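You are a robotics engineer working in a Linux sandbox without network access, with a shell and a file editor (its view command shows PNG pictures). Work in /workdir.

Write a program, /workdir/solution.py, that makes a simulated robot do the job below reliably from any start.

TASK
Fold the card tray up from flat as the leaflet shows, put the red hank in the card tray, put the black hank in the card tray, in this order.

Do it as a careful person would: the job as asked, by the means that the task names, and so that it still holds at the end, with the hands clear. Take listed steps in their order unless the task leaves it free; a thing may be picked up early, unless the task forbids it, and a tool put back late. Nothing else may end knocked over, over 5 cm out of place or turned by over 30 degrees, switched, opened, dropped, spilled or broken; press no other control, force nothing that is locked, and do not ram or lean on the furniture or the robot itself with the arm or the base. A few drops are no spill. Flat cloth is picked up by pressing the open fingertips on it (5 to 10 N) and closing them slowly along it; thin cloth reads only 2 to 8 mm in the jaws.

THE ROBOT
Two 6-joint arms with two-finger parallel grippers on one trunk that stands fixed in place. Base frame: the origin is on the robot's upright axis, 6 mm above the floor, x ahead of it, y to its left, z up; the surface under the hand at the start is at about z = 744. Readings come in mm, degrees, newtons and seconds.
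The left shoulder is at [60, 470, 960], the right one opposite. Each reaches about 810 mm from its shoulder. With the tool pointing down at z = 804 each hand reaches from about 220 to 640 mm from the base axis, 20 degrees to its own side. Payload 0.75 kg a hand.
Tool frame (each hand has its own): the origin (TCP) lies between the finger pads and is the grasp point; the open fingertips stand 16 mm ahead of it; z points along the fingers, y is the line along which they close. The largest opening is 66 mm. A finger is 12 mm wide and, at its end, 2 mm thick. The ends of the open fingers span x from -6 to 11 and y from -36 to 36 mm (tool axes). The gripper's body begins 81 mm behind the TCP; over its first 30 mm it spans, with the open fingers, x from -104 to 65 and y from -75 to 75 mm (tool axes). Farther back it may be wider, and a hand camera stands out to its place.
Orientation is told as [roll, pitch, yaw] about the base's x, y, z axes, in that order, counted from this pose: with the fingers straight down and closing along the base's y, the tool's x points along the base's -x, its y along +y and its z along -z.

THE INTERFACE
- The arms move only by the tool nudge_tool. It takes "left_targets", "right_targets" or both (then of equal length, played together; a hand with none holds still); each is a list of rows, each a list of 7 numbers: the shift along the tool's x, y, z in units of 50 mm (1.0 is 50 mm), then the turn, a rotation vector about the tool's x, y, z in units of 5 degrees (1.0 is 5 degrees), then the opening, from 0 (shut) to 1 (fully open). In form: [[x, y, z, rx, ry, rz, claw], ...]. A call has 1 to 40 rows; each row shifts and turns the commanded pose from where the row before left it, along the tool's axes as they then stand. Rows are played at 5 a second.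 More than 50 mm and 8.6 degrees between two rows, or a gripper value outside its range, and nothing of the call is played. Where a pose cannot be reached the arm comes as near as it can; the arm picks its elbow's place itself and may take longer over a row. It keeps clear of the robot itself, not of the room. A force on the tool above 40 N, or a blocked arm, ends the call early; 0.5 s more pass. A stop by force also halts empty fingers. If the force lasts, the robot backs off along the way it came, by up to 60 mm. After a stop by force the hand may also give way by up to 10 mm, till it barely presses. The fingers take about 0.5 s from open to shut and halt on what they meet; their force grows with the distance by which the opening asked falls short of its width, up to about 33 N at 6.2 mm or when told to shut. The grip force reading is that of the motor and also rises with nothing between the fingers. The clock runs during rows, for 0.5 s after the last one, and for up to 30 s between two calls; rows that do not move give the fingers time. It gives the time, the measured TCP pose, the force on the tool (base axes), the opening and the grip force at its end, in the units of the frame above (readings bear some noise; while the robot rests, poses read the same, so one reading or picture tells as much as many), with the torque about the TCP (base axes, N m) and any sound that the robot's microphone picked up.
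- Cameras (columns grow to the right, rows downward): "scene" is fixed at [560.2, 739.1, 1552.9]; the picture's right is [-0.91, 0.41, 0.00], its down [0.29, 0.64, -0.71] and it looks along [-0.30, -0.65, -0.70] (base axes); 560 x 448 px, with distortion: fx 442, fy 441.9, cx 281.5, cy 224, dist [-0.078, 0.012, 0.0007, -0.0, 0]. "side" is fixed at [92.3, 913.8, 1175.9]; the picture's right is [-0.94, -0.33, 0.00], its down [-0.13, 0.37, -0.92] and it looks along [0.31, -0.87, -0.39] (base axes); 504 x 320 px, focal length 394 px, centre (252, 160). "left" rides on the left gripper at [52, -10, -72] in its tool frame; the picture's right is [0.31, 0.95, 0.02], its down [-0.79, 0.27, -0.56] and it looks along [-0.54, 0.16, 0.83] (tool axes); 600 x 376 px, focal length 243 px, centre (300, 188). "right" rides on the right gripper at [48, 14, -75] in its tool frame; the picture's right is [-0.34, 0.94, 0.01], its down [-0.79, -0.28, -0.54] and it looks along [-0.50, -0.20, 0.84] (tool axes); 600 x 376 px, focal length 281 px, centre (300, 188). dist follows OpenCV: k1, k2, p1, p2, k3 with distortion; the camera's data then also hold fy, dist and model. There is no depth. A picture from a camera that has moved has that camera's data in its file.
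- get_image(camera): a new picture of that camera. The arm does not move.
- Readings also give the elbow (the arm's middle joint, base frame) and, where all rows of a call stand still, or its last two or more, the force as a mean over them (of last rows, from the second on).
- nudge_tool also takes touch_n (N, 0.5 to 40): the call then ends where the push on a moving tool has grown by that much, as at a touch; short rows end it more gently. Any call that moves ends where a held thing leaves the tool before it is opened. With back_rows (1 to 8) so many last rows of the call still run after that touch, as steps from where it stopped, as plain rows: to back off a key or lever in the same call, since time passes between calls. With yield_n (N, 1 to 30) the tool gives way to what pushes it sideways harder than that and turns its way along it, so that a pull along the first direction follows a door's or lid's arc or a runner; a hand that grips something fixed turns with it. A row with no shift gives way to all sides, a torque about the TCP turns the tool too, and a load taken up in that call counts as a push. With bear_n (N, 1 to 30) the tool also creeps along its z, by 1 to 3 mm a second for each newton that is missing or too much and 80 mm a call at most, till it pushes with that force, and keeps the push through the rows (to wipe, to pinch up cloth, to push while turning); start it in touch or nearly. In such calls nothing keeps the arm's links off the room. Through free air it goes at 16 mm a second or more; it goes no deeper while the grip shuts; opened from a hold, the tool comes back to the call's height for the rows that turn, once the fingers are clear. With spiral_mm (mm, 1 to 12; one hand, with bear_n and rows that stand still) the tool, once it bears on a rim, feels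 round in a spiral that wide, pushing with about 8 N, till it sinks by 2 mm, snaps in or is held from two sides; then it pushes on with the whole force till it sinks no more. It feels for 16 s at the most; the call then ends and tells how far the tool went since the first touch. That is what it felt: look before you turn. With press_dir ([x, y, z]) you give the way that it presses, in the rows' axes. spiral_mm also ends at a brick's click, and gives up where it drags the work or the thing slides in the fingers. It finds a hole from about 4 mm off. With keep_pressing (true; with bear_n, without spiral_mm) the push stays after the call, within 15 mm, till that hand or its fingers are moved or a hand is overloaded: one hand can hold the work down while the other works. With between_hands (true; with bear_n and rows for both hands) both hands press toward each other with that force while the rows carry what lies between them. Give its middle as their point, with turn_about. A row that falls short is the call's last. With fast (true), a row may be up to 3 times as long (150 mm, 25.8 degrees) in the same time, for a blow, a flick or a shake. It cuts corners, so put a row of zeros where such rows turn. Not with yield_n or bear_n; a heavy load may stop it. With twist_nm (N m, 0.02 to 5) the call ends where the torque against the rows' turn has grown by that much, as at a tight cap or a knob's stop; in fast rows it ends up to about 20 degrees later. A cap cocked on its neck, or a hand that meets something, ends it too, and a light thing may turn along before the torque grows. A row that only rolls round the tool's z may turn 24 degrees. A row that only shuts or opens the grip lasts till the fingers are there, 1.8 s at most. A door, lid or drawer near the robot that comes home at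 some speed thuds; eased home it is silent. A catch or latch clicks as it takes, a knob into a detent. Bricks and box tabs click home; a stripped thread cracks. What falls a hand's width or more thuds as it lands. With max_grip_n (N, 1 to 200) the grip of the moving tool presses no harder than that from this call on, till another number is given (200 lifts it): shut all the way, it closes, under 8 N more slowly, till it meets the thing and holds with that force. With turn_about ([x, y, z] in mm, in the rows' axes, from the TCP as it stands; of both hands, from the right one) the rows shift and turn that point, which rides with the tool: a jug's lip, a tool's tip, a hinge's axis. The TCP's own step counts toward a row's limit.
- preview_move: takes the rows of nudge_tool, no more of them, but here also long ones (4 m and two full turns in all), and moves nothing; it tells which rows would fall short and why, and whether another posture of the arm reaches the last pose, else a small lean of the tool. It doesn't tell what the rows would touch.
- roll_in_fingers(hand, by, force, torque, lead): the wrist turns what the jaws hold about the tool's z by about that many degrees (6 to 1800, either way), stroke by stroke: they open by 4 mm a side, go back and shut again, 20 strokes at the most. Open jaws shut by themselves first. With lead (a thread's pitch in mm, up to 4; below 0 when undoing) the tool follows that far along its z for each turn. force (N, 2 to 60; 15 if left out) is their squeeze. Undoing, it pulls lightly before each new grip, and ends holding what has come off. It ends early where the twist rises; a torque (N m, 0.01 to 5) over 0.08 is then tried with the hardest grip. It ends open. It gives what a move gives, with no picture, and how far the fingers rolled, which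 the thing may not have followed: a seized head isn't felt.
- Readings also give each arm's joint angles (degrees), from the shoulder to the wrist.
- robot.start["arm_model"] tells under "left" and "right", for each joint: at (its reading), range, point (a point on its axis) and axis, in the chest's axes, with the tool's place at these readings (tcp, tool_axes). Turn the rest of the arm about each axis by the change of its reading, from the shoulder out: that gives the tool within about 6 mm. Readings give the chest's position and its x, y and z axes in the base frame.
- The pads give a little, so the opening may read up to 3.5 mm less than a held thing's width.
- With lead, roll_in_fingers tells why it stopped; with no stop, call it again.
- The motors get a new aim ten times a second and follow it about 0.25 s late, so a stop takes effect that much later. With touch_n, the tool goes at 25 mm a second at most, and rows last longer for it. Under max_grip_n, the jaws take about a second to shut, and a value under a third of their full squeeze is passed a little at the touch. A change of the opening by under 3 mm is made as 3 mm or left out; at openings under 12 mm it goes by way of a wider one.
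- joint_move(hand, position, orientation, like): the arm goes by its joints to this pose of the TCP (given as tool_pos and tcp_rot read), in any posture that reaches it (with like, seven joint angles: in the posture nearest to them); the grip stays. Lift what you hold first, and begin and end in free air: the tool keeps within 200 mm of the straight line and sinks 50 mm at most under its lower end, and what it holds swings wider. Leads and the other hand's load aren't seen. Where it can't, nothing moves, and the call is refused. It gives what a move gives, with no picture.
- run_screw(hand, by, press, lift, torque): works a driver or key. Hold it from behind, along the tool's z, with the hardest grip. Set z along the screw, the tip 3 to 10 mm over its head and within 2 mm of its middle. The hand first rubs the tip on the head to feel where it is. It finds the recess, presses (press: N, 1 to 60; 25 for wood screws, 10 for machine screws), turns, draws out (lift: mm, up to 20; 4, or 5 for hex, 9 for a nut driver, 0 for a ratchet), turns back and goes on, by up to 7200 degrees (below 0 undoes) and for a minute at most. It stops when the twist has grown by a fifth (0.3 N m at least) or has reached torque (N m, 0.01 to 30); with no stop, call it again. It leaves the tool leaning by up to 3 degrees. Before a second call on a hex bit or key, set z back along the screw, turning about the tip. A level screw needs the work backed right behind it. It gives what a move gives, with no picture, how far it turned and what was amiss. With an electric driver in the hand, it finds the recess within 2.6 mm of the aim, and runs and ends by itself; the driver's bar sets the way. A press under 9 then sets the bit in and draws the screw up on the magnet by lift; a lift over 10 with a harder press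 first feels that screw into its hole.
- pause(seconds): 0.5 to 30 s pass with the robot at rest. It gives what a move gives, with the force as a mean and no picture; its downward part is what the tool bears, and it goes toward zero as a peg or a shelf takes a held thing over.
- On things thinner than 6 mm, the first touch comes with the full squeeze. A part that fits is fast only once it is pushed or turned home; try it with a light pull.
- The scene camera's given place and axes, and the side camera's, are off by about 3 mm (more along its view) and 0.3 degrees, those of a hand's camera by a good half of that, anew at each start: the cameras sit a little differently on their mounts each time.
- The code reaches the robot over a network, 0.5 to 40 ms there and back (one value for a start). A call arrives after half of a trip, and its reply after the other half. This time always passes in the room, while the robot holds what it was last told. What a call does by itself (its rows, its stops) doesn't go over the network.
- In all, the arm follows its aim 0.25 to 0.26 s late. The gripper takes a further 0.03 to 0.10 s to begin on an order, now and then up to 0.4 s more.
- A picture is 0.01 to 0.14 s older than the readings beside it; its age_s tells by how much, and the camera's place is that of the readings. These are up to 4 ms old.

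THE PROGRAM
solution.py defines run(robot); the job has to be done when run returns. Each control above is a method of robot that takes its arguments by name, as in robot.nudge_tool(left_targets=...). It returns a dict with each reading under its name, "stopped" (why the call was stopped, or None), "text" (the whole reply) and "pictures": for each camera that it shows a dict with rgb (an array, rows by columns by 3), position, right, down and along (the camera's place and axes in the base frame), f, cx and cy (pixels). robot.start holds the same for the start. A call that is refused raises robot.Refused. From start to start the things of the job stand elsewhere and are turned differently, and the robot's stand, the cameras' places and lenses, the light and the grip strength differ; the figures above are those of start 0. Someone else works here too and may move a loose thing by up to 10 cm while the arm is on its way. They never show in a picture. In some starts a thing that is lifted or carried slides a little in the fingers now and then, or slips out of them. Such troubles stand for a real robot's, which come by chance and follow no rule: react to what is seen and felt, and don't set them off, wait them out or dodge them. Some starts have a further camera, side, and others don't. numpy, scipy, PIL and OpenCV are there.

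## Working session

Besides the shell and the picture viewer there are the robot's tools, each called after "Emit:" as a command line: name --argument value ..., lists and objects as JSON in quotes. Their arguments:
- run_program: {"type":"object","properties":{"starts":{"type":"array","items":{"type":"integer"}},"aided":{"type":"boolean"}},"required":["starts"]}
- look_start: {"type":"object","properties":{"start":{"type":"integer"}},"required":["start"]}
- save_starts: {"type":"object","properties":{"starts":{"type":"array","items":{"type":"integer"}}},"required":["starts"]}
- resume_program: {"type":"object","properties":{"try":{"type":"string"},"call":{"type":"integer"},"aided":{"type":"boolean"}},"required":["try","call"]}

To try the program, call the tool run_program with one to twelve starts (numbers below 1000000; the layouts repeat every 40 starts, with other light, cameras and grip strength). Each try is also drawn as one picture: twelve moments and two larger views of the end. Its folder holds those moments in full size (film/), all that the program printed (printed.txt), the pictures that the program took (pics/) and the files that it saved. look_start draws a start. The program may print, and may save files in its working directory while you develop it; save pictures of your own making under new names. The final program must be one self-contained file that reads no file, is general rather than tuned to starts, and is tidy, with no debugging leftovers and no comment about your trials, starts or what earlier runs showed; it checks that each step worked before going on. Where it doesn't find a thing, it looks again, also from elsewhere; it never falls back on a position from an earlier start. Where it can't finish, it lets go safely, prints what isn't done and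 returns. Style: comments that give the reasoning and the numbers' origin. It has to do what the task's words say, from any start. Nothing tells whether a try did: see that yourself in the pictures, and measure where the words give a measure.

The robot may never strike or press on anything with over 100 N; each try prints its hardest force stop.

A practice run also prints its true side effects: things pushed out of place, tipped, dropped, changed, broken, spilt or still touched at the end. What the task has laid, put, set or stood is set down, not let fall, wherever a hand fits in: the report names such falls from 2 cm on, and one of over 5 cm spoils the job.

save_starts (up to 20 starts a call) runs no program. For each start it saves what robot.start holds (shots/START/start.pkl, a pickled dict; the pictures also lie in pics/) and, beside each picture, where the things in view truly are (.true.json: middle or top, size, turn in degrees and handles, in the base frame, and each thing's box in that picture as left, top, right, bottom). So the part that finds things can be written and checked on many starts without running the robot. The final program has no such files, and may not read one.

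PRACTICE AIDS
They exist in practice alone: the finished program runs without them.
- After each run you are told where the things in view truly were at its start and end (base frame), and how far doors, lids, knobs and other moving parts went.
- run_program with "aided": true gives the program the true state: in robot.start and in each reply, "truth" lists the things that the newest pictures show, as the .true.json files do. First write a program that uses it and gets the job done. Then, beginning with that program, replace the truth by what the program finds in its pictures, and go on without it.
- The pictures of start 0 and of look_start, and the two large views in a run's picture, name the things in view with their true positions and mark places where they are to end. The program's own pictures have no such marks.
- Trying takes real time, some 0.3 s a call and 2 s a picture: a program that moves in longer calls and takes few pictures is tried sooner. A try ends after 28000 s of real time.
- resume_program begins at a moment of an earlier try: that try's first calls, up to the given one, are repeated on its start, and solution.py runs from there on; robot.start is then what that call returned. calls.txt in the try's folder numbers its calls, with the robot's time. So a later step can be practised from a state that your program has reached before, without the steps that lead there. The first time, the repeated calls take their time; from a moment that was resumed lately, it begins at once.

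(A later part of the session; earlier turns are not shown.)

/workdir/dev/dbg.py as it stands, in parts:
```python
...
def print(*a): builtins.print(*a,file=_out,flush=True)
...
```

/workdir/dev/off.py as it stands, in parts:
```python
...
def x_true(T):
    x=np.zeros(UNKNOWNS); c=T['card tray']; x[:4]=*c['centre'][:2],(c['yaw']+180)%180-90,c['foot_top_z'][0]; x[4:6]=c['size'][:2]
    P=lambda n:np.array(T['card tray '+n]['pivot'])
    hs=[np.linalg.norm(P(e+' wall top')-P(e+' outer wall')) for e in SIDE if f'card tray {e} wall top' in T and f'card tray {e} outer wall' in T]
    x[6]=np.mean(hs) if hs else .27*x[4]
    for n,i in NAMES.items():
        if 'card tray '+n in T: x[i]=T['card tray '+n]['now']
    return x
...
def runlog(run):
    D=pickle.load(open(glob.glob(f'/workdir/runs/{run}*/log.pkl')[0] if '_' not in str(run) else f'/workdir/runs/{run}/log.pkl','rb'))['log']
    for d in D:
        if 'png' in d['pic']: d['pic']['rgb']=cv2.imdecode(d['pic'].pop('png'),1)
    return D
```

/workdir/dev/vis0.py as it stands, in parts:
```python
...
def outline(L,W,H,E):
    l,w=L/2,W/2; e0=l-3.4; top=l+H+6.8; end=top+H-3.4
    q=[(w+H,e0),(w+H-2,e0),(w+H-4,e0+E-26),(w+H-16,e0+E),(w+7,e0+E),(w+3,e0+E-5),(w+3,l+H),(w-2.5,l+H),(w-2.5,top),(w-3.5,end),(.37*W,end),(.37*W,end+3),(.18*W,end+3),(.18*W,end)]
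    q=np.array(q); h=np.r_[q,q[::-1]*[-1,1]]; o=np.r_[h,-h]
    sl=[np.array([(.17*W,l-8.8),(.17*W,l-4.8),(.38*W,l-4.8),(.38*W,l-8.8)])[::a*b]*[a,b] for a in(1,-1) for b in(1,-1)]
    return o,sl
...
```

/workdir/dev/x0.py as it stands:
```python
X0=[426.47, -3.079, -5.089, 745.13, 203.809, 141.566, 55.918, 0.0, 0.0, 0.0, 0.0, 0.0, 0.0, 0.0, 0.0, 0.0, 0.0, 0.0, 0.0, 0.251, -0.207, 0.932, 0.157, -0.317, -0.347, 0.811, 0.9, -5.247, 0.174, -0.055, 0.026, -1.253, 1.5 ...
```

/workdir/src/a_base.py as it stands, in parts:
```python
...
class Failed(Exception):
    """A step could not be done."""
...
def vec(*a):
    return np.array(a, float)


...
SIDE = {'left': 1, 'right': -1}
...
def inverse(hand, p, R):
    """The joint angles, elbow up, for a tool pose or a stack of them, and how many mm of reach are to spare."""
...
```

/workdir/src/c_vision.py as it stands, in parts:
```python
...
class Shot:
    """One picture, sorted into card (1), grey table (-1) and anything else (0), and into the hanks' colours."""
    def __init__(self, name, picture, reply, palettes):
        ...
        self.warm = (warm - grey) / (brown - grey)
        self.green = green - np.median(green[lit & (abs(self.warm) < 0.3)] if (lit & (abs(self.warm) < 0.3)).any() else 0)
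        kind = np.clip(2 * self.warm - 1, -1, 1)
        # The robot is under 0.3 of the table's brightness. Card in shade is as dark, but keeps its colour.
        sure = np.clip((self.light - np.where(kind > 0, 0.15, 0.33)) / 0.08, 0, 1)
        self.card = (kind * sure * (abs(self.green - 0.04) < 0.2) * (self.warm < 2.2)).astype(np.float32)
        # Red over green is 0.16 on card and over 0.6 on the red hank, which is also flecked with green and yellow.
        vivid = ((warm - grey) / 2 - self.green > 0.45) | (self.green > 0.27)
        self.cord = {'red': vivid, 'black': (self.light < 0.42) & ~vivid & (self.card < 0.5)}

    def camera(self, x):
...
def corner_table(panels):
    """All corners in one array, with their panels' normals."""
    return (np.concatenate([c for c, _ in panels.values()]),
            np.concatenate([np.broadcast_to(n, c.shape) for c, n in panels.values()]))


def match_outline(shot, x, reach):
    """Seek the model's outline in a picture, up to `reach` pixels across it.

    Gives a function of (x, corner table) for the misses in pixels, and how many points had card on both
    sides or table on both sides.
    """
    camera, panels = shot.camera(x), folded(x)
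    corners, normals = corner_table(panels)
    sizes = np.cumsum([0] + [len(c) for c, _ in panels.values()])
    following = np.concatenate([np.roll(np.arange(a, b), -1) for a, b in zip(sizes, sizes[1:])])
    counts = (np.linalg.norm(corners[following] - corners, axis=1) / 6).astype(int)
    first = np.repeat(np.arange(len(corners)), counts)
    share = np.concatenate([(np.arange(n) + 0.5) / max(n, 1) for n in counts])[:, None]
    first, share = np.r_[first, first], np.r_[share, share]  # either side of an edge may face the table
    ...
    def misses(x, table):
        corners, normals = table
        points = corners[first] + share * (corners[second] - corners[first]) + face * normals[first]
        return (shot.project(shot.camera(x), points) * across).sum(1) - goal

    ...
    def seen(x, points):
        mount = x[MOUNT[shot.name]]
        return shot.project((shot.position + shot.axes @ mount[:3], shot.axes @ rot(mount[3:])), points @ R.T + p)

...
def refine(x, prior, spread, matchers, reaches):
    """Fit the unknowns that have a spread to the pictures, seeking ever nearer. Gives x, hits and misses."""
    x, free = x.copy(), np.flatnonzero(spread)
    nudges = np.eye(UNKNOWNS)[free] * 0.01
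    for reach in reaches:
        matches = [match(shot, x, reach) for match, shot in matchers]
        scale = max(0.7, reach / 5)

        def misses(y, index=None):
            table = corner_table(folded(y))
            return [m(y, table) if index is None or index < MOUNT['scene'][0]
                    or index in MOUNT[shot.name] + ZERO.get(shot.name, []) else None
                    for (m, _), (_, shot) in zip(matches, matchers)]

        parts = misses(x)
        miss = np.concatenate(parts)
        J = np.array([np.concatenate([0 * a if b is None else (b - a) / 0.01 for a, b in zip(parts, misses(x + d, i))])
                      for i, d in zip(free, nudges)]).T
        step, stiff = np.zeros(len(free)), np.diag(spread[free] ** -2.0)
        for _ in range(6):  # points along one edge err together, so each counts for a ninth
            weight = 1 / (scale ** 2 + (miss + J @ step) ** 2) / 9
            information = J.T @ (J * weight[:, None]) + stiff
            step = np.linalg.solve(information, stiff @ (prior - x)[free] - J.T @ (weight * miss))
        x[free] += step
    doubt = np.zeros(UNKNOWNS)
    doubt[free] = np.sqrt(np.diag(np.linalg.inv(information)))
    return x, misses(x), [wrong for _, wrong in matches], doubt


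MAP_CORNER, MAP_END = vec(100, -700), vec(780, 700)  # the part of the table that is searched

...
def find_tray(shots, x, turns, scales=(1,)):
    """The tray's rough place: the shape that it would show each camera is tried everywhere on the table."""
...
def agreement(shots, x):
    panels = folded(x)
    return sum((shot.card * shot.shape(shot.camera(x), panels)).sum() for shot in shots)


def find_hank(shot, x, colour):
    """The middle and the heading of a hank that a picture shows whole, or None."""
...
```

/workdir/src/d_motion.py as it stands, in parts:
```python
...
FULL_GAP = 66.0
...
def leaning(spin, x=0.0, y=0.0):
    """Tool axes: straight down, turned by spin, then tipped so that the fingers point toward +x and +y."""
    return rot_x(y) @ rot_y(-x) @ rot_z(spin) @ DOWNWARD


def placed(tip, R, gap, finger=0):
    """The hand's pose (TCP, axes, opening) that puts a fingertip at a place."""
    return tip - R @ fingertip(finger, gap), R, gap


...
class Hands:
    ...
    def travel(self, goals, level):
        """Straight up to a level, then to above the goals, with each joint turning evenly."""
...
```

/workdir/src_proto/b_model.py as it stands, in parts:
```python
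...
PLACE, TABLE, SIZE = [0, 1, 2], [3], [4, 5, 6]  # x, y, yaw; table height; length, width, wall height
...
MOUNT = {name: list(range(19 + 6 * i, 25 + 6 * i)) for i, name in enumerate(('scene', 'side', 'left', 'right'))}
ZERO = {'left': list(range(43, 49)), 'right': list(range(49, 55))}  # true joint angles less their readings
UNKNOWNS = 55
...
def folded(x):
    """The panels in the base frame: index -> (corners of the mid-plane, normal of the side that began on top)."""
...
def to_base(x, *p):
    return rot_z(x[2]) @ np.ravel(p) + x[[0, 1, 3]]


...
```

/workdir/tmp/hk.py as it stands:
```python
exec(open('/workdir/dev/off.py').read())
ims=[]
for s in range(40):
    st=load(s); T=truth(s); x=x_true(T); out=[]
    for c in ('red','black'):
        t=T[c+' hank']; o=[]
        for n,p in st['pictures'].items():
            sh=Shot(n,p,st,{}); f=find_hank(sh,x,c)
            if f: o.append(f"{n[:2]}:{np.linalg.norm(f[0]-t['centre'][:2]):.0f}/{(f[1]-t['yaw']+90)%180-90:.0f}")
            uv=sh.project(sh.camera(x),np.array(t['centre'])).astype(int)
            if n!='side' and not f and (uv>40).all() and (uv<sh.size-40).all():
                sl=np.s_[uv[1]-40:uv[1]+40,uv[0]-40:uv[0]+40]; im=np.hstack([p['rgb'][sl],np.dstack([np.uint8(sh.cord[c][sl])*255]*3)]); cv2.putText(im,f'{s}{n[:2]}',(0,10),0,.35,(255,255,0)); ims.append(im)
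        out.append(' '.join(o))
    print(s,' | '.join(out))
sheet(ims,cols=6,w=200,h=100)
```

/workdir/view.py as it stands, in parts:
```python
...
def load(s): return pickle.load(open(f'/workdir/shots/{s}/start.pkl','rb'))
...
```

```bash
cd /workdir && python tmp/hk.py | sed -E 's#/-?[0-9]+##g' | paste -sd';' 
```

```text
0 sc:5 le:13 si:1 | sc:12;1 sc:4 | sc:5 ri:10 si:4;2 sc:11 le:33 si:4 | ri:16 si:970;3 sc:5 le:10 si:2 | sc:7;4 sc:6 le:45 si:8 | sc:5 ri:11;5 sc:7 si:6 | sc:4;6 sc:6 le:26 si:3 | sc:3 ri:22;7 sc:5 le:14 si:7 | sc:8 ri:20 si:10;8 sc:10 si:21 | sc:19 ri:24;9 sc:4 si:13 | sc:6 ri:7;10 si:8 | sc:1 ri:18;11 sc:4 le:11 si:6 | sc:4;12 si:10 | sc:221;13 sc:4 le:25 si:7 | ;14 sc:7 le:4 si:11 | ;15 sc:3 le:15 | sc:1 si:3;16 sc:5 le:23 si:25 | sc:9 ri:17;17 sc:4 | sc:10 ri:32 si:7;18 sc:7 le:6 si:3 | sc:11 ri:6;19 sc:8 si:2 | sc:5 ri:3;20 sc:3 si:3 | ri:15 si:2;21 sc:4 si:15 | ;22 sc:5 le:34 si:4 | ri:28;23 sc:7 | ;24 sc:13 le:45 | sc:18;25 sc:7 le:21 si:10 | sc:7;26 sc:13 si:5 | sc:2;27 sc:10 le:23 si:4 | sc:25;28 sc:3 le:36 si:1 | sc:4;29 sc:3 le:21 si:17 | sc:10 ri:18;30 sc:7 si:2 | sc:7;31 sc:5 le:5 si:4 | sc:4 ri:49 le:908 si:7;32 sc:6 le:11 si:9 | sc:11 ri:34;33 sc:3 le:21 si:1 | ri:5 si:0;34 sc:18 le:38 si:6 | sc:22 ri:23;35 le:21 si:5 | sc:3 si:3;36 le:12 si:3 | sc:1002 ri:2 le:973;37 sc:2 le:26 si:7 | si:8;38 sc:2 le:3 si:4 | sc:4 ri:5;39 sc:1 le:9 si:5 | sc:4 ri:32
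```

```bash
cd /workdir && python - <<'E'
s=open('src/c_vision.py').read()
s=s.replace('''        self.cord = {'red': vivid, 'black': (self.light < 0.42) & ~vivid & (self.card < 0.5)}
''','''        dull = cv2.blur(np.float32(vivid), (15, 15)) < 0.1
        self.cord = {'red': vivid, 'black': (self.light < 0.42) & dull & (self.card < 0.5)}
''')
s=s.replace('''    Gives a function of (x, corner table) for the misses in pixels, and how many points had card on both
    sides or table on both sides.
''','''    Gives a function of (x, corner table) for the misses in pixels, and how many points were plainly wrong,
    with card on both sides or table on both sides.
''')
s=s.replace('''    """Fit the unknowns that have a spread to the pictures, seeking ever nearer. Gives x, hits and misses."""''','''    """Fit the unknowns that have a spread to the pictures, seeking ever nearer.

    Gives x, and the share of the outline in view that was found where x puts it.
    """''')
old=s[s.index('    doubt = np.zeros(UNKNOWNS)'):s.index('MAP_CORNER, MAP_END')]
s=s.replace(old,'''    return x, len(miss) / (len(miss) + sum(wrong for _, wrong in matches) + 5)


''')
s=s.replace('''            information = J.T @ (J * weight[:, None]) + stiff
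            step = np.linalg.solve(information, stiff @ (prior - x)[free] - J.T @ (weight * miss))''','''            step = np.linalg.solve(J.T @ (J * weight[:, None]) + stiff,
                                   stiff @ (prior - x)[free] - J.T @ (weight * miss))''')
open('src/c_vision.py','w').write(s)
E
cat > src/e_look.py <<'E'
# ---------------------------------------------------------------- looking

GOOD_FIT = 0.75  # the share of the outline that has to match


class Eyes(Hands):
    """Keeps x, the estimate of tray, cameras and arms, up to date."""

    def __init__(self, robot):
        super().__init__(robot)
        self.palettes = {}
        self.fixed = [name for name in ('scene', 'side') if name in robot.start['pictures']]
        for name, picture in robot.start['pictures'].items():
            Shot(name, picture, robot.start, self.palettes)
        self.x[PLACE + TABLE + SIZE] = 400, 0, 0, 747, 215, 145, 57
        self.drift = np.zeros(UNKNOWNS)  # how far each unknown may change between two looks
        self.drift[PLACE] = 30, 30, 10
        self.unsure = {}  # creases that a hand has worked since the last look -> the angles that they may have
        self.hanks = {}
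        self.footprint = None

    def shoot(self, *names):
        return [Shot(name, self.robot.get_image(camera=name)['pictures'][name], self.reply, self.palettes)
                for name in names]

    def park(self, *hands):
        """High and wide, out of the fixed cameras' view of the table's middle."""
        self.travel({hand: (vec(300, 430 * SIDE[hand], 1030), leaning(-30 * SIDE[hand]), FULL_GAP)
                     for hand in hands or SIDE}, self.x[3] + 140)

    def survey(self):
        """Find the blank, and calibrate cameras and arms on its outline."""
        spread = np.zeros(UNKNOWNS)
        spread[PLACE + TABLE + SIZE] = 50, 50, 20, 8, 20, 12, 5
        for name in self.fixed:  # the errors of mounts and joints are as the robot's description gives them
            spread[MOUNT[name]] = 3, 3, 6, 0.35, 0.35, 0.35
        self.park()
        shots = self.shoot(*self.fixed)
        guess = find_tray(shots[:1], self.x, np.arange(-88, 90, 4) - self.x[2], (0.92, 1, 1.08))
        matchers = [(match_outline, shot) for shot in shots]
        x = refine(guess, guess, spread, matchers, (10, 6, 3))[0]
        for hand, end in SIDE.items():
            # Views that differ in every joint tell the joints' errors apart.
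            for spin, lean_x, lean_y, aim, height in ((90, 10, 10, (-30, 150), 130), (135, 5, 25, (20, 80), 130),
                                                      (90, 5, 42, (0, 90), 100), (90, 0, 20, (-30, -20), 110),
                                                      (45, 15, 25, (0, 20), 170), (0, 10, 15, (-90, 30), 130)):
                R = leaning(-end * spin, lean_x, -end * lean_y)
                tip = to_base(x, aim[0], end * aim[1], 0) + R[:, 2] * height / R[2, 2]
                tip[:2] = np.clip(tip[:2], (290, -400), (400, 400))
                while inverse(hand, *placed(tip, R, 0)[:2])[1] < 15:
                    tip[1] += 10 * end
                self.travel({hand: placed(tip, R, FULL_GAP)}, x[3] + 80)
                matchers.append((match_outline, *self.shoot(hand)))
            matchers += [(match_fingers, shot) for _, shot in matchers[-2:]]
            spread[MOUNT[hand] + ZERO[hand]] = 1.5, 2, 2.5, 0.17, 0.17, 0.17, 1.5, 0.6, 0.6, 3, 2, 2
            self.park(hand)
        shots = self.shoot(*self.fixed)
        if refine(x, x, self.drift / 100, [(match_outline, shot) for shot in shots], (2,))[1] < GOOD_FIT:
            raise Failed('the blank was not found, or it was moved meanwhile')
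        x, fit = refine(x, guess, spread, matchers, (40, 25, 15, 8, 5, 3, 3))
        if fit < GOOD_FIT:
            raise Failed('the pictures of the blank do not agree')
        self.x, self.footprint = x, corner_table(folded(x))[0][:, :2]
        shots += self.shoot(*SIDE)
        for colour in ('red', 'black'):
            self.spot(colour, shots)

    def look(self, *hands):
        """Find the tray's place and its creases' angles anew. Gives how far it has moved."""
        shots = self.shoot(*self.fixed, *hands)
        x, fit = self.fitted(shots, self.x)
        if fit < GOOD_FIT:
            x, fit = max((x, fit), self.fitted(shots, find_tray(shots[:len(self.fixed)], self.x, range(-48, 49, 4))),
                         key=lambda result: result[1])
        if fit < GOOD_FIT - 0.15:
            raise Failed('the tray could not be made out')
        moved = np.linalg.norm((x - self.x)[PLACE] * (1, 1, 2))
        self.x, self.unsure = x, {}
        return moved

    def fitted(self, shots, x):
        matchers = [(match_outline, shot) for shot in shots]
        x = refine(x, x, self.drift * (np.arange(UNKNOWNS) < 3), matchers, (14, 7))[0]
        for creases, choices in self.unsure.items():
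            trials = np.tile(x, (len(choices), 1))
            trials[:, creases] = choices
            x = max(trials, key=lambda trial: agreement(shots, trial))
        return refine(x, x, self.drift, matchers, (9, 5, 4))

    def spot(self, colour, shots):
        """Note where a hank lies, by the picture that most others agree with. Tells whether it was seen."""
        found = [hank for hank in (find_hank(shot, self.x, colour) for shot in reversed(shots)) if hank]
        if found:
            self.hanks[colour] = max(found, key=lambda a: sum(np.linalg.norm(a[0] - b[0]) < 30 for b in found))
        return bool(found)


E
cat > tmp/lk.py <<'E'
exec(open('/workdir/dev/off.py').read()); exec(open('/workdir/dev/x0.py').read())
class R: start=load(0)
rng=np.random.default_rng(0)
for run in sys.argv[2:]:
    D=runlog(run); e=Eyes(R)
    for i in range(len(D)-3):
        if [d['cam'] for d in D[i:i+4]]!=['scene','side','left','right'] or D[i]['n']==0: continue
        T=D[i+3]['T']; xt=x_true(T); x=np.array(X0); x[:3]=xt[:3]+rng.normal(size=3)*(4,4,1.5); x[7:19]=xt[7:19]
        S=[Shot(d['cam'],d['pic'],d['r'],e.palettes) for d in D[i:i+4] if d['cam'][:2] in sys.argv[1]]
        e.drift[7:19]=5*(abs(xt[7:19])>1); e.unsure={}
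        for k in (7,8,13,16):
            if abs(xt[k])>1: e.unsure[k]=np.arange(0,95,4.); x[k]+=rng.normal()*5
        t=time.time(); y,fit=e.fitted(S,x); t=time.time()-t
        x2=x.copy(); x2[:3]+=(50,-70,15); f2=e.fitted(S,x2)[1]; y3,f3=e.fitted(S,find_tray([s for s in S if s.name not in SIDE],x2,range(-48,49,4)))
        print(run,D[i]['n'],(y-xt)[:3],' '.join(f'{k}:{xt[k]:.0f}{y[k]-xt[k]:+.0f}' for k in range(7,19) if abs(xt[k])>1),f'fit {fit:.2f} {t:.1f}s | moved {f2:.2f} {f3:.2f}',np.abs(y3-y)[:3].max().round())
E
python tmp/lk.py sc,si,le,ri 041 042 043 044 046 047; python tmp/lk.py sc,le,ri 043 044
```

```text
041 25 [-1.2  2.8  0.1] 7:12-2 fit 0.95 0.3s | moved 0.23 0.95 0.0
042 23 [-0.3  2.8  0.2] 7:37-1 fit 0.93 0.2s | moved 0.69 0.93 0.0
042 49 [-1.3  2.4  0.2] 7:85+0 9:-8+0 10:-8-0 fit 0.94 0.3s | moved 0.93 0.94 0.0
042 58 [-1.   1.5  0.5] 7:84-0 9:-8-0 10:-8-1 fit 0.92 0.3s | moved 0.92 0.92 0.0
042 74 [0.1 1.6 0.7] 7:84-2 9:-8-1 10:-8-0 fit 0.93 0.3s | moved 0.85 0.93 0.0
042 86 [-0.8  1.1  0.6] 7:85-1 9:4+0 10:-8+1 fit 0.97 0.3s | moved 0.96 0.97 0.0
042 98 [ 1.  -2.1  0.5] 7:134-134 8:1+15 fit 0.85 0.4s | moved 0.32 0.85 0.0
042 111 [-13.1   8.5  -0.8] 7:128-108 8:1+47 9:2+0 fit 0.10 0.5s | moved 0.10 0.13 54.0
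043 17 [0.2 1.4 0.7] 7:84-2 8:2-1 9:-8-1 10:-8-0 fit 0.97 0.4s | moved 0.10 0.97 0.0
043 34 [0.5 1.6 0.6] 7:84-2 8:16-2 9:-8-1 10:-8-0 fit 0.98 0.3s | moved 0.16 0.98 0.0
043 53 [-0.1  2.   0.7] 7:84-2 8:31-1 9:-8-1 10:-8+0 fit 0.98 0.4s | moved 0.15 0.98 0.0
043 75 [-0.8  1.3  0.3] 7:84+0 8:82+0 9:-8-2 10:-8-1 11:-1-2 12:-1+0 fit 0.89 0.4s | moved 0.31 0.89 0.0
043 97 [-1.7  1.8  0.5] 7:84+0 8:82-0 9:58+1 10:-8-1 11:-1-2 12:-1-0 fit 0.92 0.4s | moved 0.61 0.92 0.0
043 119 [-0.6  1.6  0.6] 7:84-1 8:82-0 9:58+1 10:-8+0 11:-1-2 fit 0.92 0.4s | moved 0.45 0.92 0.0
043 137 [0.1 0.4 0.7] 7:84-2 8:82+2 9:58+1 10:-8-2 11:-1-1 fit 0.87 0.4s | moved 0.47 0.87 0.0
044 25 [-0.7  1.1  0.3] 7:80+0 8:77+0 9:72+0 10:-8-1 11:83+0 12:-1-1 fit 0.95 0.4s | moved 0.66 0.95 0.0
044 54 [-0.9  2.2  0.3] 7:80+0 8:78-0 9:72+1 10:68+0 11:82+1 12:84-0 fit 0.88 0.3s | moved 0.20 0.88 0.0
044 78 [-1.4  1.9  0.4] 7:85+1 8:78-1 9:72+2 10:81+0 11:82+0 12:84-0 16:42-0 17:1+1 18:1+1 fit 0.88 0.5s | moved 0.07 0.88 0.0
046 11 [ 0.3 -2.8  0.4] 7:85-2 8:83+7 9:72+1 10:84-0 11:82+0 12:84+0 16:51-4 17:55+2 18:60-1 fit 0.98 0.5s | moved 0.98 0.96 6.0
047 10 [-1.   2.1 -0.2] 7:88+0 8:88+3 9:72+1 11:82+0 12:90+0 16:90+2 17:80-0 18:99+0 fit 0.86 0.5s | moved 0.14 0.86 0.0
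043 17 [0.2 1.7 0.7] 7:84-1 8:2-1 9:-8-1 10:-8-0 fit 0.94 0.3s | moved 0.09 0.94 0.0
043 34 [0.6 1.7 0.7] 7:84-2 8:16-2 9:-8+0 10:-8-0 fit 0.96 0.3s | moved 0.15 0.96 0.0
043 53 [-0.3  2.3  0.7] 7:84-1 8:31-2 9:-8+0 10:-8-0 fit 0.96 0.3s | moved 0.14 0.96 0.0
043 75 [-0.6  1.2  0.4] 7:84+0 8:82-0 9:-8-2 10:-8-1 11:-1-2 12:-1+0 fit 0.83 0.3s | moved 0.14 0.83 0.0
043 97 [-1.5  1.8  0.5] 7:84-0 8:82-0 9:58+1 10:-8-0 11:-1-2 12:-1-0 fit 0.88 0.3s | moved 0.32 0.88 0.0
043 119 [-0.6  1.6  0.7] 7:84-1 8:82-0 9:58+1 10:-8+0 11:-1-2 fit 0.88 0.3s | moved 0.42 0.88 0.0
043 137 [-0.1  0.3  0.9] 7:84-2 8:82+1 9:58+1 10:-8-1 11:-1-1 fit 0.89 0.3s | moved 0.38 0.88 0.0
044 25 [-0.   1.1  0.3] 7:80-2 8:77+1 9:72+0 10:-8-0 11:83+0 12:-1-1 fit 0.93 0.3s | moved 0.28 0.93 0.0
044 54 [-0.8  2.2  0.3] 7:80-0 8:78-0 9:72+0 10:68+0 11:82+1 12:84+0 fit 0.82 0.3s | moved 0.44 0.82 0.0
044 78 [-0.4  1.8  0.7] 7:85-2 8:78+1 9:72+0 10:81+0 11:82+0 12:84+0 16:42-0 17:1+1 18:1+1 fit 0.85 0.4s | moved 0.50 0.85 0.0
```

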